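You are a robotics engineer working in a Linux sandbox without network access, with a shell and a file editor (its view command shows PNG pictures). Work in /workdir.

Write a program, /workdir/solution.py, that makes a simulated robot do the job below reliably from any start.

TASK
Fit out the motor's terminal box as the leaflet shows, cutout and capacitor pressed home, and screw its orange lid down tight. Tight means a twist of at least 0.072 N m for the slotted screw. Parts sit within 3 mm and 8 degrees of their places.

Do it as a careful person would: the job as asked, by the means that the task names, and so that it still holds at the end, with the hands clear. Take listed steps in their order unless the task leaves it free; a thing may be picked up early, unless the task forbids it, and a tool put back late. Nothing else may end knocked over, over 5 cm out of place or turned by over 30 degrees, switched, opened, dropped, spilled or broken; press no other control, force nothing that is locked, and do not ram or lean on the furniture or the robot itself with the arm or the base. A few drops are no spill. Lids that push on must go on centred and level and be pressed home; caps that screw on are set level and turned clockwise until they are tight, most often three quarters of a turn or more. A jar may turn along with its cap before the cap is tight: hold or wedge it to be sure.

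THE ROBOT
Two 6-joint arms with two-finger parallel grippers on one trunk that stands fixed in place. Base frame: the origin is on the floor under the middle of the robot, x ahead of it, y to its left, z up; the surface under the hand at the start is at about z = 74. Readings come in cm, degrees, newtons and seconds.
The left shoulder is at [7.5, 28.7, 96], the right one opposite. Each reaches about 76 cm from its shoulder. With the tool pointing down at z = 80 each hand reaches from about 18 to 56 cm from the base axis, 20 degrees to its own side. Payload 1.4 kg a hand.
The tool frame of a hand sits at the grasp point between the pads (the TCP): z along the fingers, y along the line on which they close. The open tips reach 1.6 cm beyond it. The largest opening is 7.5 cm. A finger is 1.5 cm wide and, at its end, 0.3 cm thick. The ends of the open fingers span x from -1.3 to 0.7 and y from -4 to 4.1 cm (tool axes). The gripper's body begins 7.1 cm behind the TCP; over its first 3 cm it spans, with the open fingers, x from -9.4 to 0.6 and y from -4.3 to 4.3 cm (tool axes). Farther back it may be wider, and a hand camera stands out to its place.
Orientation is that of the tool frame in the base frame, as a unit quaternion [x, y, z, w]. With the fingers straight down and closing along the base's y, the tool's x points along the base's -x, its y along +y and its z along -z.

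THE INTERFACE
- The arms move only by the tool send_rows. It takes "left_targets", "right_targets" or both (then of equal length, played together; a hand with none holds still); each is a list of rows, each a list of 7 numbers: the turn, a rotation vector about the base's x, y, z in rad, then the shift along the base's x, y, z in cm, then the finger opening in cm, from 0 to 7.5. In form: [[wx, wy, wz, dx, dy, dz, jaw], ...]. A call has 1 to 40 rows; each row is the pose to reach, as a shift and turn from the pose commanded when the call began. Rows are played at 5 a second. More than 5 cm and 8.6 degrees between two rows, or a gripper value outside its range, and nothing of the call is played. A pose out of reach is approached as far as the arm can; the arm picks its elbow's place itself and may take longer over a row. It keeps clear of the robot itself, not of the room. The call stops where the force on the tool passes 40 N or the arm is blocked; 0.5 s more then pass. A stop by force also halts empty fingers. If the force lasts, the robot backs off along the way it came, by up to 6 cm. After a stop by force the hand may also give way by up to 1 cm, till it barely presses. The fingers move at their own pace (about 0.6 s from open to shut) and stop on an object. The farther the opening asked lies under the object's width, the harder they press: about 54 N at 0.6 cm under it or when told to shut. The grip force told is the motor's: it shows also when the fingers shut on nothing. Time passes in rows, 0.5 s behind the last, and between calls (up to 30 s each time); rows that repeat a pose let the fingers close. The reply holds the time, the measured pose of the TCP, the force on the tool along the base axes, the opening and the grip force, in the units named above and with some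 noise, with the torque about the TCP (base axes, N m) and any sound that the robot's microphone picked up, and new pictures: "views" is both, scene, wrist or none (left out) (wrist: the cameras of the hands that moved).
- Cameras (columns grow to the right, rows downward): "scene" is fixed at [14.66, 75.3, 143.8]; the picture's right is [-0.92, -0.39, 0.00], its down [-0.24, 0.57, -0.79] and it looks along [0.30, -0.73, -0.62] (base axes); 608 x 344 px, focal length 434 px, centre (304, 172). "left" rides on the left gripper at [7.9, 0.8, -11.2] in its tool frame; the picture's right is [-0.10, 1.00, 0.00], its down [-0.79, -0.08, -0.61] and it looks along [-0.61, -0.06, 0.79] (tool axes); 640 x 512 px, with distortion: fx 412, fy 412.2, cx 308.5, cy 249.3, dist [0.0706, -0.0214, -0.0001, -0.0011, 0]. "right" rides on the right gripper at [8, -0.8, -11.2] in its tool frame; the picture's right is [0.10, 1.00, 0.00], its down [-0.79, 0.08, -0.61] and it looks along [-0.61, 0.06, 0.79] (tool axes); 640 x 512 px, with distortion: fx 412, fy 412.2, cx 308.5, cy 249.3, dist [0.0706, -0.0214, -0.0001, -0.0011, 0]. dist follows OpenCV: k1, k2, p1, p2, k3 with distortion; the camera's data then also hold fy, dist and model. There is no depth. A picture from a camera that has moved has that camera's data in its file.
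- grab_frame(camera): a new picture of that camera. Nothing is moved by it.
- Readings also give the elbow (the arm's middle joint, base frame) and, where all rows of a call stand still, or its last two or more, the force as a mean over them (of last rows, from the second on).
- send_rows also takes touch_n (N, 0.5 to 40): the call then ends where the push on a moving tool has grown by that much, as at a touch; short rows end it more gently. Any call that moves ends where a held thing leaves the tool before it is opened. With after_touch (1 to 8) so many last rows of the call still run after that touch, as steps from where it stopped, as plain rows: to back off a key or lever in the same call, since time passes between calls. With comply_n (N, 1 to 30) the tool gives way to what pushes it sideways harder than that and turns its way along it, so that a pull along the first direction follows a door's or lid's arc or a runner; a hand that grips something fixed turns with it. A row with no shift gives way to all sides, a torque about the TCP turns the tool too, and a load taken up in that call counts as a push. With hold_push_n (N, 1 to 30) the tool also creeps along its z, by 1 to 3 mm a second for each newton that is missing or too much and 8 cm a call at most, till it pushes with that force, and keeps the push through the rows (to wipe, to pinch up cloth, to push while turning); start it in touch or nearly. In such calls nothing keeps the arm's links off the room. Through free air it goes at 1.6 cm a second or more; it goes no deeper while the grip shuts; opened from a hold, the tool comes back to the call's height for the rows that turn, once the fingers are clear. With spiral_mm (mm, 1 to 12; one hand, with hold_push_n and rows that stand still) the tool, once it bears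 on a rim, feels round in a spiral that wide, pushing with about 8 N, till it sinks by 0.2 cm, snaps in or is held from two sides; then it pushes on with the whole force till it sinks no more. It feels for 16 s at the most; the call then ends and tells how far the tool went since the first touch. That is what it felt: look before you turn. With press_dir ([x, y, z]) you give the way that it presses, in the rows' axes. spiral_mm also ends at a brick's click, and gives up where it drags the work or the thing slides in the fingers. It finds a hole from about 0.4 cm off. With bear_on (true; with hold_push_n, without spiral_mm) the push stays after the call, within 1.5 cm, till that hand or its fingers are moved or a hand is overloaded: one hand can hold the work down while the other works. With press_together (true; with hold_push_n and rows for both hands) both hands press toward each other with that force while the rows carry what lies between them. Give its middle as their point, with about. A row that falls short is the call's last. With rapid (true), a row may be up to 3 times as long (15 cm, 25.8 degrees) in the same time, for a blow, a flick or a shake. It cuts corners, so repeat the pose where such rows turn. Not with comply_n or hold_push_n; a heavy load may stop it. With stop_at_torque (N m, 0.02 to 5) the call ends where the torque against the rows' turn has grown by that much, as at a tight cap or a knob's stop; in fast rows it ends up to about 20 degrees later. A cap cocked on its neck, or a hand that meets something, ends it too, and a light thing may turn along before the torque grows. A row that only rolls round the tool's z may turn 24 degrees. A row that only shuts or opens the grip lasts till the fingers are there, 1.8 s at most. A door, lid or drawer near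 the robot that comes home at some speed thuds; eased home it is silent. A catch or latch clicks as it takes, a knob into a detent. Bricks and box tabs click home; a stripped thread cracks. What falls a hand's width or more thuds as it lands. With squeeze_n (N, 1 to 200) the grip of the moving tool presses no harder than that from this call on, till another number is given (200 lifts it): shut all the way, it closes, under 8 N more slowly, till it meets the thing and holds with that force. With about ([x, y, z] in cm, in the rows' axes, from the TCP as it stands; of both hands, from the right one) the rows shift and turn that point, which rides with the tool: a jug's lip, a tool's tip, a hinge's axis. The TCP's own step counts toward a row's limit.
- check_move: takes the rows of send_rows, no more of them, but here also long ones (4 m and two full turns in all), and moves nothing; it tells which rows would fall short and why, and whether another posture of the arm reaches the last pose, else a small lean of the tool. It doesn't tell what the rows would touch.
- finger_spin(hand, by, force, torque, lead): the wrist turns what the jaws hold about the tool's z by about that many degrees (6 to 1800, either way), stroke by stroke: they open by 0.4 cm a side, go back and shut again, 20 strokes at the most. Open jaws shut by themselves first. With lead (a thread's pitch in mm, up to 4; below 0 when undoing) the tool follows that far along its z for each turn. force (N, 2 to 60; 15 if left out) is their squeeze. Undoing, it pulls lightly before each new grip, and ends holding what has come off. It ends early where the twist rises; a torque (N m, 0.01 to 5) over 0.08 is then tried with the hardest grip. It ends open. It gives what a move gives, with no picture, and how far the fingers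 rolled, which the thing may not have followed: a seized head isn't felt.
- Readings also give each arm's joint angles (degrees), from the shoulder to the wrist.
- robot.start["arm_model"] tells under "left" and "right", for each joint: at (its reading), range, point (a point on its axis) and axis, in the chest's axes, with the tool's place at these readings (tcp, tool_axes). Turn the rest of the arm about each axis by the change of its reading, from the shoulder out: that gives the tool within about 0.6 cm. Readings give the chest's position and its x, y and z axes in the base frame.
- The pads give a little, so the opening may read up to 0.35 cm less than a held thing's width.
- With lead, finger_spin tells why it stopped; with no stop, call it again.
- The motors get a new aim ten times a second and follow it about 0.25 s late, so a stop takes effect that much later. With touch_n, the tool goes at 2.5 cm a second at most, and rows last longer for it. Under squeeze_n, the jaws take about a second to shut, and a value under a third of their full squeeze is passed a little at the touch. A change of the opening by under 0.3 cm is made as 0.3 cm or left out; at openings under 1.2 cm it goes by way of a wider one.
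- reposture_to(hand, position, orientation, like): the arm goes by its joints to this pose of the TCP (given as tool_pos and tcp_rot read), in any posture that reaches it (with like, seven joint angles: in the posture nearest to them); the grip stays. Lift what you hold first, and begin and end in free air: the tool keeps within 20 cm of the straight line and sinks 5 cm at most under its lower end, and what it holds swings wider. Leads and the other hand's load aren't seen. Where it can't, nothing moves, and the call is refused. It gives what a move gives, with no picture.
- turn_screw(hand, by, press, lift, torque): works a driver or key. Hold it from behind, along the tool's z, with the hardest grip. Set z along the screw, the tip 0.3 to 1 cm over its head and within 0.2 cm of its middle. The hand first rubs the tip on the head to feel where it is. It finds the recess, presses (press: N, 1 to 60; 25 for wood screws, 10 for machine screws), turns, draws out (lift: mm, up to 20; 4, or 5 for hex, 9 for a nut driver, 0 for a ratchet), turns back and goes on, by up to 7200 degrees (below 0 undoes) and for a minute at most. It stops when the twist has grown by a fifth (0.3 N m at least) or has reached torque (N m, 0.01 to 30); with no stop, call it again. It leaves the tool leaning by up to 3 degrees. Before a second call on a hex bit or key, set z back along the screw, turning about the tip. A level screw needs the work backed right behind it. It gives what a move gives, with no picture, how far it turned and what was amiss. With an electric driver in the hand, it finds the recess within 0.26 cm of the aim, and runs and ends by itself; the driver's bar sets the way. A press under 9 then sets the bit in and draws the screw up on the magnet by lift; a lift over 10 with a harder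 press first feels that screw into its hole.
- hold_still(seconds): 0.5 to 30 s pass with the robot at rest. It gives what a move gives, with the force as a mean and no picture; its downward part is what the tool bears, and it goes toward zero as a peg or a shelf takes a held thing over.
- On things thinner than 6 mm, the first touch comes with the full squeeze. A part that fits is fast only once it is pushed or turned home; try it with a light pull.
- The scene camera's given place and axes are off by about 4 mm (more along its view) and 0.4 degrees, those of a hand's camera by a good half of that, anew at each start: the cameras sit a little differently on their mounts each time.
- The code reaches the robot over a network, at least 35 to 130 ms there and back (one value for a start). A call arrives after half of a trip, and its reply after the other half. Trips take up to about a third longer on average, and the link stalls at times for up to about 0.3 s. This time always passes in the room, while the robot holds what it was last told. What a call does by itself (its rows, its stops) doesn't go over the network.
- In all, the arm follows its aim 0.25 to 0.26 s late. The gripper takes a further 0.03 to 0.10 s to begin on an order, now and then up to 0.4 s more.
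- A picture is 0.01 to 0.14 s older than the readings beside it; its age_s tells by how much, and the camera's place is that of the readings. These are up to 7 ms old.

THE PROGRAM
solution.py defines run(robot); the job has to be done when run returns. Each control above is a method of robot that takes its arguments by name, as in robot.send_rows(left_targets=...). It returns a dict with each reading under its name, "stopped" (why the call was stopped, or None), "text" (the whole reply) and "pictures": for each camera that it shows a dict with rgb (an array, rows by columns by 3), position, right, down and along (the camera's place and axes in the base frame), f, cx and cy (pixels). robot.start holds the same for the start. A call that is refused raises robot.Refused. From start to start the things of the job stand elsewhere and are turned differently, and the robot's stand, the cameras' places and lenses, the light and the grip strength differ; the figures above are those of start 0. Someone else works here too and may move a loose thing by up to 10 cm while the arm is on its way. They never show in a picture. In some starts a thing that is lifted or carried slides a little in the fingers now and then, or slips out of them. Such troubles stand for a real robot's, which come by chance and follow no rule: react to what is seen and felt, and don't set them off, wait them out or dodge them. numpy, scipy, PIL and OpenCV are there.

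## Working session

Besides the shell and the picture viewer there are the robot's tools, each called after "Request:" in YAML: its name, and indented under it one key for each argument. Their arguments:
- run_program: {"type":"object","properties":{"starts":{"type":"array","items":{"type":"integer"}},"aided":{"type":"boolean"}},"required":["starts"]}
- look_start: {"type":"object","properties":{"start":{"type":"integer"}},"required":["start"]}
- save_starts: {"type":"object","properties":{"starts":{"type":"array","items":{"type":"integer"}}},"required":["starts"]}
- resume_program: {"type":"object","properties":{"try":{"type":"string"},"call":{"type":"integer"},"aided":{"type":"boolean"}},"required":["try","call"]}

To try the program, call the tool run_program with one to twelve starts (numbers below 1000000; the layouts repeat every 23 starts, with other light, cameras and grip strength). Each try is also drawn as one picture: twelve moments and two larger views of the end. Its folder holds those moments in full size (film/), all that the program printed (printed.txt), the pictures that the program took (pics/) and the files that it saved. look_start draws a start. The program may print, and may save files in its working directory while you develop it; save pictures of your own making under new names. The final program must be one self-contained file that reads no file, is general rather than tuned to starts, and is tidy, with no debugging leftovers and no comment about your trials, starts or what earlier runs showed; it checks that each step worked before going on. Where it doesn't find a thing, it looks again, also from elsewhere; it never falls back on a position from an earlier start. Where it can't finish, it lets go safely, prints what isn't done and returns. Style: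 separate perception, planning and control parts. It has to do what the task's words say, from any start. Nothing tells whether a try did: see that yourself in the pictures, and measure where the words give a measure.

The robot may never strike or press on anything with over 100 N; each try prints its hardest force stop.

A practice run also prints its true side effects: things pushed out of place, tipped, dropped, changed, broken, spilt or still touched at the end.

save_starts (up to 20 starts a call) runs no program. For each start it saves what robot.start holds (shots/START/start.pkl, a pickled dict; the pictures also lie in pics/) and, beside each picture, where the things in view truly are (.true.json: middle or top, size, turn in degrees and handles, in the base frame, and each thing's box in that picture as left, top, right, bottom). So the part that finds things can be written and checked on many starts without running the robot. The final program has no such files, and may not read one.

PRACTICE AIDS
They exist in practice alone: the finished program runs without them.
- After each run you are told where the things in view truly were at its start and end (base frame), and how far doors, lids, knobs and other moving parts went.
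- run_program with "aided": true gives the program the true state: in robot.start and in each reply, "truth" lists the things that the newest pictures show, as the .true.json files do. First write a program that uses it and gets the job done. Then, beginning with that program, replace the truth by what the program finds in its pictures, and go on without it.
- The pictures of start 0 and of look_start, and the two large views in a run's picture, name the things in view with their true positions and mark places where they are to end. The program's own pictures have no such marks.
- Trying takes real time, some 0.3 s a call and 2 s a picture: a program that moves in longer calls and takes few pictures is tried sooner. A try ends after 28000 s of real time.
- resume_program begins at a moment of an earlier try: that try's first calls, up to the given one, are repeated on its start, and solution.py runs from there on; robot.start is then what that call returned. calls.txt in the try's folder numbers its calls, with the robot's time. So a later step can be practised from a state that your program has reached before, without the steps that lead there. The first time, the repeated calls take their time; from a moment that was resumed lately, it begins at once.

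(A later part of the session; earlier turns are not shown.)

```bash
cd /workdir; cat src/37_bench.py
```

```text
# ======================================================================================
# Perception: the bench's wood, what stands on it, and which part lies where.
# ======================================================================================

TALLEST = 27
LEAFLET_WIDTH, LEAFLET_SLOPE = 42, 1.9


def hues(image):
    """How warm, how green and how bright each pixel is."""
    red, green, blue = np.moveaxis(image, -1, 0)
    total = red + blue + 4
    return np.stack([(red - blue) / total, (2 * green - red - blue) / total, (red + green + blue) / 3 + 1], -1)


def wood_colour(views, box):
    """The bench's warmth and greenness in these pictures, taken from a ring around the motor."""
    ring = np.vstack([circle(*box[:2, 3], TABLE_Z, radius, 90)[:, :3] for radius in (11, 15, 19)])
    seen = [hues(view.lookup(view.image, view.project(ring[in_sight(view, view.pose, ring, box)]))) for view in views]
    return np.median(np.vstack(seen), 0)[:2]


def ramp(values, low, high):
    return np.clip((values - low) / (high - low), 0, 1).astype(np.float32)


def convex_outline(mask, share):
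    """The convex hull of those pieces of a mask that have at least this share of the largest one's size."""
    _, labels, stats, _ = cv2.connectedComponentsWithStats(mask.astype(np.uint8))
    sizes = stats[:, cv2.CC_STAT_AREA] * (np.arange(len(stats)) > 0)
    hull = np.zeros(mask.shape, np.uint8)
    if sizes.max() > 0:
        fill_hull(hull, np.argwhere((sizes >= share * sizes.max())[labels])[:, ::-1])
    return hull > 0


class Tones:
    """A picture against the wood around each pixel: its warmth, its light, and maps of grey, brass and wood."""

    def __init__(self, view):
        warm, green, light = np.moveaxis(hues(view.image), -1, 0)
        warm = warm / view.wood[0]
        alike = (np.abs(green - view.wood[1]) < 0.04) & (warm > 0.55) & (warm < 1.25) & ~view.blind
        typical = alike & (np.abs(warm - 1) < 0.12)
        level = np.median(light[typical]) if typical.sum() > 500 else np.median(light)
        weight = grown(alike & (light < 2.2 * level) & (light > 0.3 * level), -2).astype(np.float32)

        def blurred(image):
            small = cv2.resize(image.astype(np.float32), None, fx=0.125, fy=0.125, interpolation=cv2.INTER_AREA)
            return cv2.resize(cv2.GaussianBlur(small, (0, 0), 2.5), image.shape[::-1])

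        share = blurred(weight) + 0.01
        self.warm = (warm * share / (blurred(weight * warm) + 0.01)).astype(np.float32)
        self.light = (light * share / (blurred(weight * light) + 0.01 * level)).astype(np.float32)
        seam = 2 * int(0.08 * view.focal[0] / max(view.pose[2, 3] - TABLE_Z, 10) + 0.6) + 1
        seamless = cv2.morphologyEx(self.light, cv2.MORPH_CLOSE, np.ones((seam, seam)))
        self.grey = np.maximum(ramp(self.warm, 0.9, 0.5) * ramp(self.warm, -1.6, -1.0), ramp(seamless, 0.47, 0.27))
        self.brass = ramp(self.warm, 1.1, 1.35) * ramp(self.light, 0.35, 0.6)
        wood = alike & (np.abs(self.warm - 1) < 0.22) & (self.light > 0.4) & (self.light < 1.6)
        self.wood = cv2.medianBlur(wood.astype(np.uint8), 5) > 0
        self.beyond = ~grown(convex_outline(self.wood, 0.15), -2)


@functools.lru_cache(maxsize=6)
def tones(view):
    return Tones(view)


class Clutter:
    """A map of the bench: where bare wood was seen, and how high unknown things may stand everywhere else."""

    def __init__(self, box, radius=62):
        self.steps = np.stack(np.meshgrid(*[np.arange(-radius, radius + 1)] * 2, 0, indexing="ij"), -1)[:, :, 0]
        self.pose, self.extent = shift(*box[:2, 3], TABLE_Z), np.array([radius, radius, TALLEST])
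        self.cells = apply(self.pose, self.steps)
        self.free = np.zeros((TALLEST, *self.cells.shape[:2]), bool)
        self.bare, self.leaflet, self.slack = self.free[0].copy(), None, 0.0
        self.explained = {MOTOR: self.footprint(MOTOR, box, 3), PLATFORM: self.footprint(PLATFORM, np.eye(4), 1)}

    @property
    def known(self):
        """The places of the things that are known by themselves, and therefore left off the map."""
        return np.any(list(self.explained.values()), 0)

    def carve(self, view):
        """Marks the places as free beyond which the picture shows wood."""
        inner = cv2.distanceTransform(np.pad(tones(view).wood, 1).astype(np.uint8), cv2.DIST_L2, 3)[1:-1, 1:-1]
        for level, free in enumerate(self.free):
            wanted = ~free & ~self.bare
            local = apply(inverse(view.pose), self.cells[wanted] + level * Z)
            pixels, depth = view.lens(local), local[:, 2]
            room = view.lookup(inner, pixels) * view.inside(pixels) * depth / view.focal[0]
            free[wanted] = (room > 0.25 + 0.012 * depth) & (depth > 3) & (depth < 75)
            self.bare = self.free[0].copy()

    def footprint(self, shape, pose, margin=2):
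        mask = np.zeros(self.bare.shape, np.uint8)
        fill_hull(mask, (apply(pose, shape.points) - self.cells[0, 0])[:, 1::-1])
        return grown(mask, margin)

    def find_leaflet(self):
        """The pose of the leaflet's straight foot, which has bare wood before it and none behind; or None."""
        empty = (grown(grown(self.bare, 1), -1) | self.known | ~self.top).astype(np.float32)
        kernel = np.repeat(np.r_[[0.5] * 2, [-1.0] * 6][:, None], LEAFLET_WIDTH - 3, 1) / (LEAFLET_WIDTH - 3)
        middle, options = len(empty) // 2, [(0.5, None)]
        for turn in rz(heading(self.pose[:2, 3]) + np.arange(-60, 60, 1.5)):
            turned = ndimage.map_coordinates(empty, np.moveaxis(self.steps @ turn.T + middle, -1, 0)[:2], order=1, cval=1)
            score = cv2.filter2D(turned, -1, kernel, anchor=(kernel.shape[1] // 2, 2))
            _, merit, _, (aside, back) = cv2.minMaxLoc(score[middle + 8 : middle + 40, middle - 30 : middle + 30])
            options.append((merit, self.pose @ frame(turn) @ shift(back + 8, aside - 30)))
        return max(options, key=first)[1]

    def rebuild(self):
        """Works out the bench's outline and the distances to the clutter. A thin shaft may have been carved
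        away, so whatever is not low counts up to where a long stretch was seen to be free."""
        self.top = convex_outline(grown(grown(self.bare, -1), 1), 1.0)
        stretches = np.array([self.free[level : level + 8].all(0) for level in range(TALLEST - 8)])
        low, high = (np.where(free.any(0), free.argmax(0), TALLEST) for free in (self.free, stretches))
        height = np.where(grown(self.top, -1) & ~self.known, np.where(low > 5, high, low), 0)
        tall = grown(grown(height > 13, -1), 2)
        height = np.where(tall, TALLEST, np.where(height > 1, np.clip(np.where(height > 13, low, height) - 2, 2, 11), 0))
        self.leaflet = self.find_leaflet() if self.leaflet is None else self.leaflet
        if self.leaflet is not None:
            back, aside, _ = np.moveaxis(apply(inverse(self.leaflet), self.cells), -1, 0)
            card, beside = np.clip(LEAFLET_SLOPE * (back + 1.5), 2, TALLEST), np.abs(aside) - LEAFLET_WIDTH / 2
            height = np.where((back > -2) & (beside < 3), np.minimum(height, card), height)
            height = np.where((back > 0) & (back < 20) & (beside < 0), card, height)
        self.field = ndimage.distance_transform_edt(np.arange(TALLEST + 12) >= height[..., None]).astype(np.float32)

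    def distance(self, points):
        return ndimage.map_coordinates(self.field, (points - self.cells[0, 0]).T, order=1, mode="nearest") + self.slack

    def cell(self, places):
        return tuple(np.clip(np.round(places - self.cells[0, 0])[..., :2], 0, len(self.bare) - 1).astype(int).T)

    def on_top(self, place):
        return grown(self.top, 2)[self.cell(place)]

    def inland(self, places):
        """How far places are from the bench's edge."""
        return ndimage.distance_transform_edt(self.top)[self.cell(places)]

    def bare_around(self, places, radius):
        return grown(grown(grown(self.bare, 1), -1) | (self.known & self.top), -radius)[self.cell(places)]


class Spot:
    """A patch in one picture that might be a part: its place on the bench and its area in square cm."""

    def __init__(self, view, place, area, clearness):
        self.view, self.place, self.area, self.clearness = view, place, area, clearness


def off_bench(view, box):
    """The pixels that show the hand, the motor or what is beyond the bench."""
    ahead = apply(inverse(view.pose), [box[:3, 3] - 7 * Z])[0, 2] > 0
    return view.blind | tones(view).beyond | (view.paint(MOTOR, box, 4) & ahead)


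def find_spots(view, box):
    """The grey or orange patches of a picture that have wood around them."""
    tone, hidden, spots = tones(view), off_bench(view, box), []
    for region, level, areas in ((tone.grey, 0.6, (0.25, 30)), (redness(view), 1.5, (35, 260))):
        count, labels, stats, centres = cv2.connectedComponentsWithStats(((region > 0.5) & ~hidden).astype(np.uint8))
        places = view.on_level(centres, TABLE_Z + level)
        distances = np.linalg.norm(places - view.pose[:3, 3], axis=1)
        depths = np.maximum(apply(inverse(view.pose), places)[:, 2], 1)
        area = stats[:, cv2.CC_STAT_AREA] * depths**3 / distances / view.focal.prod()
        for label in np.flatnonzero((area > areas[0]) & (area < areas[1]) & (distances < 65)):
            width = int(0.5 * view.focal[0] / distances[label]) + 1
            patch = np.pad(labels == label, 2 * width)
            ring = grown(patch, 2 * width) & ~grown(patch, width)
            seen = np.pad(~hidden, 2 * width)[ring]
            wood = np.pad(tone.wood & ~hidden, 2 * width)[ring]
            if label and seen.mean() > 0.3 and wood.sum() > 0.5 * seen.sum():
                spots.append(Spot(view, places[label], area[label], wood.mean() * wood.sum() / seen.sum() * 30 / (15 + distances[label])))
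    return spots


def group_spots(spots):
    """Lists of the spots that show one and the same thing, the clearest first."""
    groups = []
    for spot in sorted(spots, key=lambda s: -s.clearness):
        apart = [np.linalg.norm((g[0].place - spot.place)[:2]) - 0.45 * np.sqrt(g[0].area) for g in groups]
        apart = [a + 9 * ((g[0].area > 32) != (spot.area > 32)) for a, g in zip(apart, groups)]
        if apart and min(apart) < 1.1:
            groups[int(np.argmin(apart))].append(spot)
        else:
            groups.append([spot])
    return groups


def marks_score(view, part, pose):
    """How well the picture's colours agree with the part's white, black and brass faces, from -1 to 1."""
    if not part.marks:
        return 0.6
    points, normals, colours = (np.array(column) for column in zip(*part.marks))
    eye = (inverse(pose) @ view.pose)[:3, 3]
    facing = np.sum(unit(eye - points) * normals, 1)
    pixels = view.project(points, pose)
    weight = np.clip(2.5 * facing - 0.8, 0, 1) * view.sees(pixels) * ~part.shape.hides(points, eye, 0.06)
    around = pixels[:, None] + np.vstack([np.zeros(2), CORNERS]) * 0.1 * view.focal[0] / np.linalg.norm(eye)
    light = ramp(sample(tones(view).light, around).max(1), 0.75, 1.15)
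    warm = ramp(sample(tones(view).warm, around).max(1), 0.45, 0.8)
    brass = sample(tones(view).brass, around).max(1)
    shades = {"white": light * (1 - warm), "black": (1 - light) * (1 - brass), "brass": np.maximum(brass, light * warm)}
    agree = np.select([colours == name for name in shades], list(shades.values()))
    return np.sum(weight * (2 * agree - 1)) / (weight.sum() + 0.5)


def part_region(view, part):
    if part is LID:
        return redness(view)
    return np.maximum(tones(view).grey, tones(view).brass) if part is CUTOUT else tones(view).grey


def rough_matches(view, part, poses, reach, hidden):
    """A score for each pose of a resting part, and the pose moved by up to reach cm to where it matches best."""
    vote = np.where(hidden, 0, 2 * part_region(view, part) - 1).astype(np.float32)
    pixels = int(reach * view.focal[0] / np.linalg.norm(poses[0][:3, 3] - view.pose[:3, 3])) + 1
    matches = [cover_score(view, part.shape, pose, vote, pixels) for pose in poses]
    return np.array([score + 0.25 * marks_score(view, part, pose) for score, pose in matches]), [m[1] for m in matches]


def refine_resting(view, part, pose, hidden):
    """The exact fit of a resting part from a rough pose."""
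    prior = turned_belief(pose[:3, :3], (0.5, 0.5, 15), (1, 1, 0.2))
    fit = fit_shape(view, part.shape, pose, prior, (6, 4, 3), part_region(view, part), hidden)
    return fit_shape(view, part.shape, fit.pose, prior, (3, 2, 2), None, hidden, pose)


class Thing:
    """A part as it lies on the bench; the lead is that of its score over any other way to lie."""

    def __init__(self, part, rest, pose, score=1.0, lead=1.0):
        self.part, self.rest, self.score, self.lead = part, rest, score, lead
        self.pose = part.resting(rest, pose[:3, 3], heading((pose @ inverse(part.rests[rest]))[:3, 0]))

    def on_box(self):
        return self.pose[2, 3] > RIM_Z - BOX_HEIGHT

    def shows_as(self, spot):
        near = np.linalg.norm((spot.place - self.pose[:3, 3])[:2]) < 1.6 + self.part.radius / 3
        return near and self.part.areas[0] < spot.area < self.part.areas[1]


def wood_around(view, part, pose, hidden):
    """The share of bare wood in a ring around a part's outline."""
    scale = view.focal[0] / np.linalg.norm(pose[:3, 3] - view.pose[:3, 3])
    ring = view.paint(part.shape, pose, int(0.8 * scale)) & ~view.paint(part.shape, pose, int(0.35 * scale)) & ~hidden
    return tones(view).wood[ring].sum() / (ring.sum() + 1.0)


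def recognise(spots, part, box):
    """The part's best match to some spots of one thing, judged by all of them and fitted to the first."""
    ways = [(rest, yaw) for rest in range(len(part.rests)) for yaw in range(0, part.yaw_range(rest), 12)]
    scores, matches = np.array([-0.04 * (rest > 0) for rest, _ in ways]), []
    for spot in spots:
        place = spot.view.on_level(spot.view.project([spot.place]), part.rests[0][2, 3])[0]
        hidden = off_bench(spot.view, box)
        poses = [part.resting(rest, place, yaw) for rest, yaw in ways]
        score, moved = rough_matches(spot.view, part, poses, 0.3 + part.radius / 3, hidden)
        scores += spot.clearness * score / sum(s.clearness for s in spots)
        matches.append((moved, hidden))
    best = int(scores.argmax())
    rest, yaw = ways[best]
    rivals = [s for s, (r, y) in zip(scores, ways) if r != rest or abs(wrap(y - yaw, part.yaw_range(r))) > 40]
    pose = refine_resting(spots[0].view, part, matches[0][0][best], matches[0][1]).pose
    alone = ramp(wood_around(spots[0].view, part, pose, matches[0][1]), 0.1, 0.5)
    return Thing(part, rest, pose, alone * scores[best], scores[best] - max(rivals))


def assign(groups, wanted, box):
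    """The things that these groups of spots most likely are, as many of the wanted parts as can be found."""
    groups = [group for group in groups if group[0].clearness > 0.17]
    merit, things = np.zeros((len(groups), len(wanted))), {}
    for row, group in enumerate(groups):
        support = min(1.0, 2 * sum(spot.clearness for spot in group)) ** 0.5
        for part in set(wanted):
            if part.areas[0] < group[0].area < part.areas[1]:
                things[row, part] = recognise(group[:4], part, box)
                merit[row, [w is part for w in wanted]] = max(support * things[row, part].score - 0.45, 0)
    return [things[row, wanted[k]] for row, k in zip(*linear_sum_assignment(-merit)) if merit[row, k] > 0]


def refit_resting(view, part, pose, prior, reach):
    """The best of several fits of a part near a pose on the bench, by its edges or by its colour; None if none
    matches. Bare metal may show only one of the two."""
    vote = np.where(view.blind, 0, 2 * part_region(view, part) - 1).astype(np.float32)
    shifted = best_shift(view, part.shape, pose, reach)
    shifted[:3, 3] = view.on_level(view.project(shifted[None, :3, 3]), pose[2, 3])[0]
    covering = rough_matches(view, part, [pose], reach, view.blind)[1][0]
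    fits = [fit_shape(view, part.shape, start, prior, (5, 3, 2, 2), anchor=pose) for start in (pose, shifted, covering)]
    if part is SCREW:
        fits.append(fit_shape(view, part.shape, covering, prior, (4, 3, 2), part_region(view, part), anchor=pose))
    scores = [fit.share + (part is SCREW) * (cover_score(view, part.shape, fit.pose, vote, 0)[0] - 0.1) for fit in fits]
    return fits[int(np.argmax(scores))].pose if max(scores) > 0.55 else None


def find_again(view, thing):
    """The exact pose of a thing in a close picture that should show it; None if it is not there."""
    prior = turned_belief(thing.pose[:3, :3], (0.5, 0.5, 8), (0.6, 0.6, 0.4))
    seen = refit_resting(view, thing.part, thing.pose, prior, 1.4)
    if seen is None or angle_between(seen, thing.pose) > 15:
        return None
    return frame(Thing(thing.part, thing.rest, seen).pose[:3, :3], seen[:3, 3])


def find_at_fingertips(view, thing):
    """The pose of a thing on the bench in a picture taken with the fingertips resting on that. Where it doesn't
    stand out, it is taken to be on the line of sight to where it was last seen."""
    level = lowest_point(view.tool, view.opening) - 0.055
    height = thing.part.rests[thing.rest][2, 3] + level - TABLE_Z
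    start = frame(thing.pose[:3, :3], view.on_level(view.project(thing.pose[None, :3, 3]), height)[0])
    seen = refit_resting(view, thing.part, start, turned_belief(start[:3, :3], (0.3, 0.3, 4), (0.4, 0.4, 0.005)), 1.2)
    return start if seen is None else seen


@functools.lru_cache(maxsize=2)
def bare_metal(view):
    return np.minimum(tones(view).grey, 1 - redness(view))


def fit_screw(view, shape, start, prior, reaches, **options):
    """The fit of a screw or of its head, whose share also counts how much of the head shows bare metal."""
    fit = fit_shape(view, shape, start, prior, reaches, **options)
    head = view.paint(HEAD, fit.pose) & ~view.blind
    fit.share = (fit.share + min(bare_metal(view)[head].sum() / (0.7 * head.sum() + 1), 1)) / 2
    return fit


def find_seated(view, part, pose, screens):
    """The pose of a part that should be at a pose, if the picture shows it there or close by; else None."""
    fitter = fit_screw if part is SCREW else fit_shape
    starts = [pose, best_shift(view, part.shape, pose, 0.8, screens)]
    fits = [fitter(view, part.shape, s, belief(4, 0.3), (5, 3, 2, 2), anchor=pose, screens=screens) for s in starts]
    fit = max(fits, key=lambda f: f.share)
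    return fit.pose if fit.share > 0.55 else None


def lid_on_box(view, box):
    """The lid's pose in the box's frame, from a picture that shows a wall under it; None if it shows none."""
    starts = [best_shift(view, LID.shape, box @ frame(tilt), 1.2) for tilt in (np.eye(3), rx(3), rx(-3), ry(3), ry(-3))]
    lid = max((fit_shape(view, LID.shape, s, belief(3, 0.7), (8, 5, 3, 2, 2)) for s in starts), key=lambda f: f.share)
    under, screens = frame(box[:3, :3], lid.pose[:3, 3]), [(LID.shape, lid.pose)]
    starts = [under, best_shift(view, WALLS, under, 0.8, screens)]
    fits = [fit_shape(view, WALLS, s, belief(0.6, (0.15, 0.4, 0.3)), (5, 3, 2, 2), anchor=under, screens=screens) for s in starts]
    walls = max(fits, key=lambda f: f.share)
    clear = min(lid.share, walls.share) > 0.78 and walls.information[4, 4] > 0.03**-2
    return inverse(walls.pose) @ lid.pose if clear else None


def head_height(view, hole, screens):
    """How high a screw's head stands over its hole; None if the picture shows none."""
    prior = belief(0.3, (0.05, 0.05, 0.2))
    fits = [fit_screw(view, HEAD, hole @ shift(z=z), prior, (4, 3, 2, 2), screens=screens) for z in (0.0, 0.2, 0.4, 0.6)]
    fit = max(fits, key=lambda f: f.share)
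    return (inverse(hole) @ fit.pose)[2, 3] if fit.share > 0.7 else None


def fit_held_screw(view, grip, along_sight, screens):
    """A screw is too small for its distance or its lean to be measured: it is only moved across the line of sight."""
    prior = turned_belief(along_sight.T @ grip[:3, :3], (0.5, 0.03, 0.5), (0.15, 0.04, 0.01))
    starts = [view.tool @ shift(*along_sight @ (x, 0, 0)) @ grip for x in (0, -0.25, 0.25, -0.5, 0.5, -0.75, 0.75)]
    starts += [fit_shape(view, SCREW.shape, s, prior, (5, 3, 2), bare_metal(view), screens=screens).pose for s in starts[:3]]
    fits = [fit_screw(view, SCREW.shape, start, prior, (3, 2, 2), screens=screens) for start in starts]
    most, known = max(fit.count for fit in fits) + 1, starts[0][:3, 3]
    return max(fits, key=lambda fit: fit.share + 0.4 * fit.count / most - 0.4 * np.linalg.norm(fit.pose[:3, 3] - known))


def fit_held(view, part, grip, screens=()):
    """The fit of a part in the fingers. Where it no longer matches the known grip, it has slid or turned. Its size
    in the picture tells how far away it is."""
    along_sight = ry(heading((grip - inverse(view.tool) @ view.pose)[[2, 0], 3]))
    if part is SCREW:
        return fit_held_screw(view, grip, along_sight, screens)
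    prior = turned_belief(along_sight.T @ grip[:3, :3], 0.5, (0.15, 0.04, 0.15))
    fits = [fit_shape(view, part.shape, view.tool @ grip, prior, (4, 3, 2, 2), screens=screens)]
    if fits[0].share < 0.8:
        prior = turned_belief(along_sight.T @ grip[:3, :3], (1.5, 8, 1.5), (0.3, 0.04, 0.3))
        slides = [along_sight @ (x, 0, z) for x in (-0.4, 0, 0.4) for z in ((0, 0.4, 0.8) if part is LID else (0,))]
        slides += [-drop * view.tool[2, :3] * (1, 0, 1) for drop in (0.5, 1.0, 1.5, 2.0) if drop < part.radius / 2]
        turned = [frame(ry(turn)) @ shift(z=-1) @ grip for turn in ((-30, -15, 15, 30) if part is LID else (-15, 15))]
        for start in [shift(*slide) @ grip for slide in slides] + [shift(z=1) @ t for t in turned]:
            fits.append(fit_shape(view, part.shape, view.tool @ start, prior, (10, 7, 4, 3, 2, 2), screens=screens))
    return max(fits, key=lambda fit: fit.share + 0.1 * (fit is fits[0]))
```

```bash
cd /workdir; cat tools/sub.py; cat dev/lib.py dev/full.py dev/short.py dev/tracer.py dev/harness.py
```

```text
def sub(path,*pairs):
    s=open(path).read()
    for a,b in pairs:
        assert a in s,(path,a)
        s=s.replace(a,b)
    open(path,'w').write(s)
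import glob,sys
sys.path[:0]=['/workdir/tools','/workdir/dev']
for _f in sorted(glob.glob('/workdir/src/*.py')): exec(compile(open(_f).read(),_f,'exec'))
np.set_printoptions(precision=2,suppress=True,linewidth=170)
def overlay(view,items,sc=2,crop=None,gamma=1):
    im=cv2.resize((255*(view.rgb[...,::-1]/255.)**gamma).astype(np.uint8),None,fx=sc,fy=sc,interpolation=cv2.INTER_CUBIC)
    for k,(shape,pose) in enumerate(items):
        s=silhouette(view,shape,pose); eye=(inverse(pose)@view.pose)[:3,3]
        if len(shape.edges): s=np.vstack([s,shape.edges[~shape.hides(shape.edges[:,:3],eye)]])
        for u in (view.project(s[:,:3],pose)+.5)*sc-.5:
            if np.abs(u).max()<1e4: cv2.circle(im,tuple(int(v) for v in (u*16).round()),10,[(0,255,0),(255,255,0),(255,0,255)][k%3],-1,cv2.LINE_AA,4)
    if crop is not None:
        u,v,w,h=crop; u=int(np.clip(u-w//2,0,view.size[0]-w)); v=int(np.clip(v-h//2,0,view.size[1]-h))
        im=im[int(v*sc):int((v+h)*sc),int(u*sc):int((u+w)*sc)]
    return im
import builtins, io
LOG=open('log.txt','w',buffering=1); say=builtins.print
def logprint(*a,**k):
    k.pop('file',None); k.pop('flush',None); say(*a,file=LOG,**k)
from tracer import *
import tracer, harness
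for m in (lib,tracer,harness): m.print=logprint
print=logprint
def stamp(): return f'[{S.spy.n} t={S.spy.t:.0f}]'
def near(part,p):
    t=sorted(S.spy.true(KEY[part]),key=lambda t:np.linalg.norm(np.array(t['centre'][:2])-p[:2]))
    return t and (np.round(t[0]['centre'],1).tolist(),t[0]['tilt'],t[0]['yaw'])
after(Hand,'dip',lambda r,h,p,hi,lo:None)
def on_plan(mv,c,th,goals):
    if mv is None: return print(stamp(),'PLAN none',th.part.name,th.pose[:2,3])
    T=th.pose@mv.tool
    print(stamp(),'PLAN',th.part.name,th.pose[:2,3],'rest',th.rest,f'score {th.score:.2f}',mv.hand,'final' if mv.final else f'stop {mv.target.pose[:2,3]}',f'lean {lean(T)} cost {mv.cost:.1f}',f'ASKEW tilt {np.degrees(np.arcsin(T[2,1])):.0f} yaw {wrap(heading(T[:3,1])-heading((th.pose@inverse(mv.grip))[:3,1])):.0f} o {mv.opening:.1f}' if mv.askew else '','true',near(th.part,th.pose[:3,3]))
after(Fitter,'plan',on_plan)
def on_tips(r,v,t):
    print('  tips',None if r is None else apply(inverse(v.tool),[r[:3,3]])[0])
    save_overlay(f'{S.spy.n}_tips',v,[(t.part.shape,t.pose if r is None else r)],t.pose[:3,3],160,3)
after(lib,'find_at_fingertips',on_tips)
after(Fitter,'target',lambda r,c,mv,g:print('  grip change',tw(c.load.grip@inverse(mv.grip))[:3].round(),(c.load.grip-mv.grip)[:3,3],'goal' if r else 'NO GOAL'))
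after(Fitter,'centre_capacitor',lambda r,c,s:print(stamp(),'centred'))
after(Fitter,'put_down',lambda r,c,s=None:print(stamp(),'put down',c.loose[-1].pose[:2,3]))
after(Fitter,'press_home',lambda r,c,p,s:print(stamp(),'pressed',r))
after(Workcell,'inspect',lambda r,c,t:r or print(stamp(),'LOST',t.part.name,t.pose[:2,3],near(t.part,t.pose[:3,3])))
after(Workcell,'take_stock',lambda r,c,g,w:print(stamp(),'stock',[(t.part.name[-5:],t.pose[:2,3].round().tolist()) for t in r]))
after(Covering,'set_on',lambda r,A,t:print('  on',tw(inverse(A.site.pose@A.seat)@A.hand.pose@A.load.grip)))
after(Covering,'offset',lambda r,A:print('  lid off',r))
def on_seated(r,v,part,pose,screens):
    print(stamp(),'seated',None if r is None else tw(inverse(pose)@r),truth(part))
    save_overlay(f'{S.spy.n}_seated',v,[(part.shape,pose if r is None else r)],pose[:3,3],200,2)
after(lib,'find_seated',on_seated)
def on_side(r,v,lid):
    print(stamp(),'lid_on_box',None if r is None else tw(r),truth(LID)); save_overlay(f'{S.spy.n}_side',v,[(LID.shape,lid)]+([(WALLS,lid@inverse(r))] if r is not None else []))
after(lib,'lid_on_box',on_side)
def on_head(r,v,hole,scr):
    print(stamp(),'head',r,truth(SCREW)); save_overlay(f'{S.spy.n}_head',v,[(HEAD,hole@shift(z=r or 0))],hole[:3,3],120,3)
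after(lib,'head_height',on_head)
after(Driver,'take_hold',lambda r,d:print(f' {S.spy.n} hold',d.miss(),d.hand.opening,f'{d.site.fit.share:.2f}',end=''))
after(Driver,'stroke',lambda r,d:print(' ->',r,[(t[2],int(t[4])) for t in truth(SCREW)]))
after(lib,'plan_strokes',lambda r,*a:print(stamp(),'STROKES',r and (r[0],5*len(r[1]),lean(r[1][0]))))
after(Hand,'look',lambda v,h:setattr(v,'call',S.spy.n))
REC=open('records.pkl','wb')
def record(name):
    f=getattr(lib,name)
    def g(*a):
        b=io.BytesIO(); Light(b).dump((a,S.spy.truth)); pickle.dump((name,S.spy.n,b.getvalue()),REC); REC.flush()
        return f(*a)
    setattr(lib,name,g)
for _n in ('find_at_fingertips','lid_on_box','find_seated','head_height','find_again','fit_held'): record(_n)
TROUBLES=[]
_init=Trouble.__init__
def tinit(s,*a):
    _init(s,*a); print(stamp(),'TROUBLE',*a); TROUBLES.append(f'{S.spy.n}:{str(a[0])[:44]}')
    if hasattr(S,'view'): cv2.imwrite(f'{S.spy.n}_trouble.jpg',S.view.rgb[...,::-1])
Trouble.__init__=tinit
def checkpoint(c,spy,name):
    c.truth=[t for t in [*getattr(c,'truth',[]),*spy.all.values()] if name=='survey' or 'motor' in t['name']]
    if name!='survey': c.views=list(c.lenses().values()); c.sightings={}
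    dump(c,spy,name)
def run(robot,stop=99):
    try:
        spy,c=revive(robot); out=[]; t0=time.process_time()
        for k,(name,step,needed) in enumerate(c.steps()):
            if k<c.done or k>=stop: continue
            print(stamp(),'=====',name)
            try: step(); out.append(f'{k}:{spy.t:.0f}')
            except Trouble as e:
                out.append(f'FAIL {name}: {e}'); c.withdraw()
                if needed: break
            c.done=k+1; checkpoint(c,spy,'survey' if k==0 else f's{k}')
        c.withdraw()
    except Exception: say(traceback.format_exc(limit=-3))
    say(' '.join(out),f'cpu {time.process_time()-t0:.0f}'); say(len(TROUBLES),TROUBLES[:8]); spy.save()
from full import *
def few(self, degrees):
    self.site.sight(); self.commands = self.site.pose @ self.tools
    for _ in range(4): self.stroke()
    return True
Driver.tighten=few
_hh=lib.head_height
lib.head_height=lambda *a:(_hh(*a),0.0)[1]
from harness import *
import traceback
def tw(P): t=twist(P); return np.r_[np.degrees(t[:3]),t[3:]]
def lean(P): return int(np.degrees(np.arccos(-P[2,2]))*(1 if P[2,0]>0 else -1))
KEY={BLOCK:'block',CUTOUT:'cutout',CAPACITOR:'capac',GROMMET:'grommet',LID:'lid',SCREW:'slotted'}
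S=type('S',(),{})(); S.pics=True; S.verbose=True
def truth(part):
    m=[t for t in S.c.truth if 'motor' in t['name']][0]; B=frame(rz(m['yaw']+90),[*m['centre'][:2],88.6])@shift(0,.9,0)
    return [(*apply(inverse(B),[t['centre']])[0].round(1).tolist(),t['tilt'],wrap(t['yaw']-m['yaw'])) for t in S.spy.true(KEY[part]) if t['centre'][2]>80]
def after(owner,name,fn):
    f=getattr(owner,name)
    def g(*a,**k):
        r=f(*a,**k); fn(r,*a,**k); return r
    setattr(owner,name,g)
def keep(r,h): S.view=r
after(Hand,'look',keep)
def on_sight(r,A):
    v=S.view; f=fit_held(v,A.load.part,A.load.grip,A.site.screens())
    if S.verbose: print(f'  {S.spy.n} aim',getattr(S,'aim',0),'off',A.offset(),f'site {A.site.fit.share:.2f} part {f.share:.2f}',(inverse(v.tool)@f.pose)[[0,2],3],*truth(A.load.part)[-1:])
    if S.pics: save_overlay(f'{S.spy.n}_{KEY[A.load.part]}',v,[(A.site.shape,A.site.pose),(A.load.part.shape,v.tool@A.load.grip)],(v.tool@A.load.grip)[:3,3],200,2)
after(Approach,'sight',on_sight)
after(Doubt,'aim',lambda r,*a:setattr(S,'aim',r))
after(Hand,'bear',lambda r,h,p,pt,n,rows=2:S.verbose and rows==2 and print(f'  bear {n}',(h.pose-p)[:3,3],h.force))
def on_again(r,v,t):
    print(' again',None if r is None else tw(inverse(t.pose)@r)[2:])
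    if S.pics: save_overlay(f'{S.spy.n}_pre',v,[(t.part.shape,t.pose if r is None else r)],t.pose[:3,3],200,2)
after(lib,'find_again',on_again)
def on_pick(r,c,t,mv):
    print(f'picked {t.part.name} {mv.hand} w{mv.width} lean {lean(t.pose@mv.tool)}/{lean(mv.target.pose@mv.tool)} cost {mv.cost:.1f}',inverse(mv.tool)[:3,3],c.load.grip[:3,3],c.load.hand.opening)
    if S.pics: save_overlay(f'{S.spy.n}_held',S.view,[(t.part.shape,S.view.tool@c.load.grip)],(S.view.tool@c.load.grip)[:3,3],200,2)
after(Fitter,'pick',on_pick)
def revive(robot):
    if robot.start['time']<1: spy=Spy(robot); c=Job(spy); c.done=0
    else: spy,c=resume(robot,matching(robot)); c.__dict__.setdefault('done',1)
    for k,v in Job(spy).__dict__.items(): c.__dict__.setdefault(k,v)
    S.spy,S.c=spy,c
    return spy,c
def truth(part):
    m=[t for t in [*getattr(S.c,'truth',[]),*S.spy.all.values()] if 'motor' in t['name']][-1]; B=frame(rz(m['yaw']+90),[*m['centre'][:2],88.6])@shift(0,.9,0)
    return [(*apply(inverse(B),[t['centre']])[0].round(1).tolist(),t['tilt'],wrap(t['yaw']-m['yaw'])) for t in S.spy.true(KEY[part]) if t['centre'][2]>80]
_truth=truth
def truth(part):
    try: return _truth(part)
    except IndexError: return []
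import lib, pickle, io, os, time, json
from lib import *
class Spy:
    """wraps the robot: counts calls, logs replies, keeps the truth"""
    def __init__(s,robot,n=0):
        s.r=robot; s.start=robot.start; s.n=n; s.log=[]; s.Refused=robot.Refused; s.truth=robot.start.get('truth'); s.t=robot.start.get('time',0); s.last=robot.start; s.tag=''; s.all={}
    def __getattr__(s,k):
        f=getattr(s.r,k)
        def call(**kw):
            r=f(**kw); s.n+=1
            if r.get('pictures') and 'truth' in r: s.truth=r['truth']; s.all.update({(t['name'],tuple(np.round(t['centre']))):t for t in s.truth})
            s.t=r.get('time',s.t); s.last=r
            extra=note(r)
            if extra and k!='grab_frame': print(f'  [{s.n} t={s.t}] {extra[:260]}')
            q={a:b for a,b in r.items() if a not in ('pictures','truth')}
            s.log.append((s.n,k,kw,q,s.tag))
            return r
        return call
    def save(s): pickle.dump(s.log,open('spy.pkl','wb'))
    def true(s,name): return [t for t in s.truth or [] if name in t['name']]
def note(r):
    return ' | '.join(l for l in r['text'].split('\n') if l.strip() and not any(l.startswith(p) for p in ('time:','left_','right_','chest','stops so far','left joints','right joints')))
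BYNAME={p.name:p for p in PARTS}
class P(pickle.Pickler):
    def persistent_id(s,o): return 'robot' if isinstance(o,Spy) else o.name if isinstance(o,Part) else None
def dump(obj,spy,name):
    with open(f'{name}.ck','wb') as f: P(f).dump((spy.n,obj))
    print(f'CHECKPOINT {name} call {spy.n} t={spy.t}')
def load(path,spy):
    class U(pickle.Unpickler):
        def persistent_load(s,i): return spy if i=='robot' else BYNAME[i]
    n,obj=U(open(path,'rb')).load()
    if spy: spy.n=n
    cl=getattr(obj,'clutter',None)
    if cl is not None and 'known' in cl.__dict__: cl.explained={MOTOR: cl.__dict__.pop('known')}
    return obj
def spylog(run):
    L=pickle.load(open(f'/workdir/runs/{run}/spy.pkl','rb'))
    for e in L:
        for p in e[3].get('pictures',{}).values(): p['rgb']=cv2.imdecode(p['rgb'],1)
    return L
def save_overlay(name,view,items,centre=None,size=200,sc=3):
    crop=None if centre is None else (*view.project(np.array([centre]))[0],size,size)
    cv2.imwrite(f'{name}.jpg',overlay(view,items,sc if crop else 1,crop,.65))
def true_box(spy):
    m=spy.true('motor')[0]; return frame(rz(m['yaw']+90),[*m['centre'][:2],88.6])@shift(0,.9,0)
def resume(robot,path):
    spy=Spy(robot); c=load(path,spy)
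    for h in c.hands.values(): h.take(spy.start)
    return spy,c
def checkpoints():
    import glob,re
    out=[]
    for p in sorted(glob.glob('/workdir/runs/*/printed.txt')+glob.glob('/workdir/runs/*/log.txt'),reverse=True):
        if int(p.split('/')[-2][:3])>=53:
            for name,n,t in re.findall(r'CHECKPOINT (\S+) call (\d+) t=([\d.]+)',open(p).read()):
                if os.path.exists(os.path.dirname(p)+'/'+name+'.ck'): out.append((p.split('/')[-2],name,int(n),float(t)))
    return out
def surveyed(n):
    r=[c for c in checkpoints() if c[0].endswith(f'_start{n}') and c[1]=='survey'][0]; return load(f'/workdir/runs/{r[0]}/survey.ck',None)
def matching(robot):
    for r,name,n,t in sorted(checkpoints(),key=lambda c:abs(c[3]-robot.start['time']))[:6]:
        c=load(f'/workdir/runs/{r}/{name}.ck',None)
        if all(np.allclose(h.reply[k+'_tool_pos'],robot.start[k+'_tool_pos'],atol=.4) for k,h in c.hands.items()): return f'/workdir/runs/{r}/{name}.ck'
SHAPES={'BOX':BOX,'CLOSED':CLOSED_BOX,'WALLS':WALLS,'HEAD':HEAD,**{p.name+' shape':p.shape for p in PARTS}}
class Light(pickle.Pickler):
    def persistent_id(s,o):
        if isinstance(o,Part): return ('part',o.name)
        if isinstance(o,Shape): return next((('shape',k) for k,v in SHAPES.items() if v is o),None)
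        if isinstance(o,View) and hasattr(o,'call'): return ('view',{k:v for k,v in o.__dict__.items() if k not in('rgb','blind')})
@functools.lru_cache(None)
def pic_files(run):
    calls=[int(l.split()[0]) for l in open(f'/workdir/runs/{run}/calls.txt') if 'grab_frame' in l]
    files=sorted((p for p in glob.glob(f'/workdir/runs/{run}/pics/*.png') if not os.path.basename(p).startswith('000')),key=lambda p:int(os.path.basename(p).split('_')[0]))
    return dict(zip(calls[::-1],files[::-1]))
def rebuild_view(run,d):
    v=View.__new__(View); v.__dict__.update(d); v.rgb=cv2.imread(pic_files(run)[v.call])[...,::-1].copy()
    v.blind=v.paint(finger_shape(v.opening,np.vstack([FINGER,FINGER_ROOT[1:]])),v.tool,3); v.blind[BODY_ROW:]=True
    return v
def records(run,name,calls=None):
    """(call, args, truth) of the recorded perception calls"""
    class U(pickle.Unpickler):
        def persistent_load(s,i): return BYNAME[i[1]] if i[0]=='part' else SHAPES[i[1]] if i[0]=='shape' else rebuild_view(run,i[1])
    with open(f'/workdir/runs/{run}/records.pkl','rb') as f:
        while True:
            try: k,n,blob=pickle.load(f)
            except EOFError: return
            if k==name and (calls is None or n in calls): yield (n,*U(io.BytesIO(blob)).load())
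def view_at(run,n,c,opening=7.5):
    p=pic_files(run)[n][:-3]+'json'; d=json.load(open(p)); d['rgb']=cv2.imread(p[:-4]+'png')[...,::-1]
    h=c.hands['left' if 'left' in p else 'right']; v=View(d); v.read=h.told.solve(v.pose@inverse(CAMERA_MOUNT[h.name])); v.hand,v.opening=h.name,opening
    return h.place(v)
```

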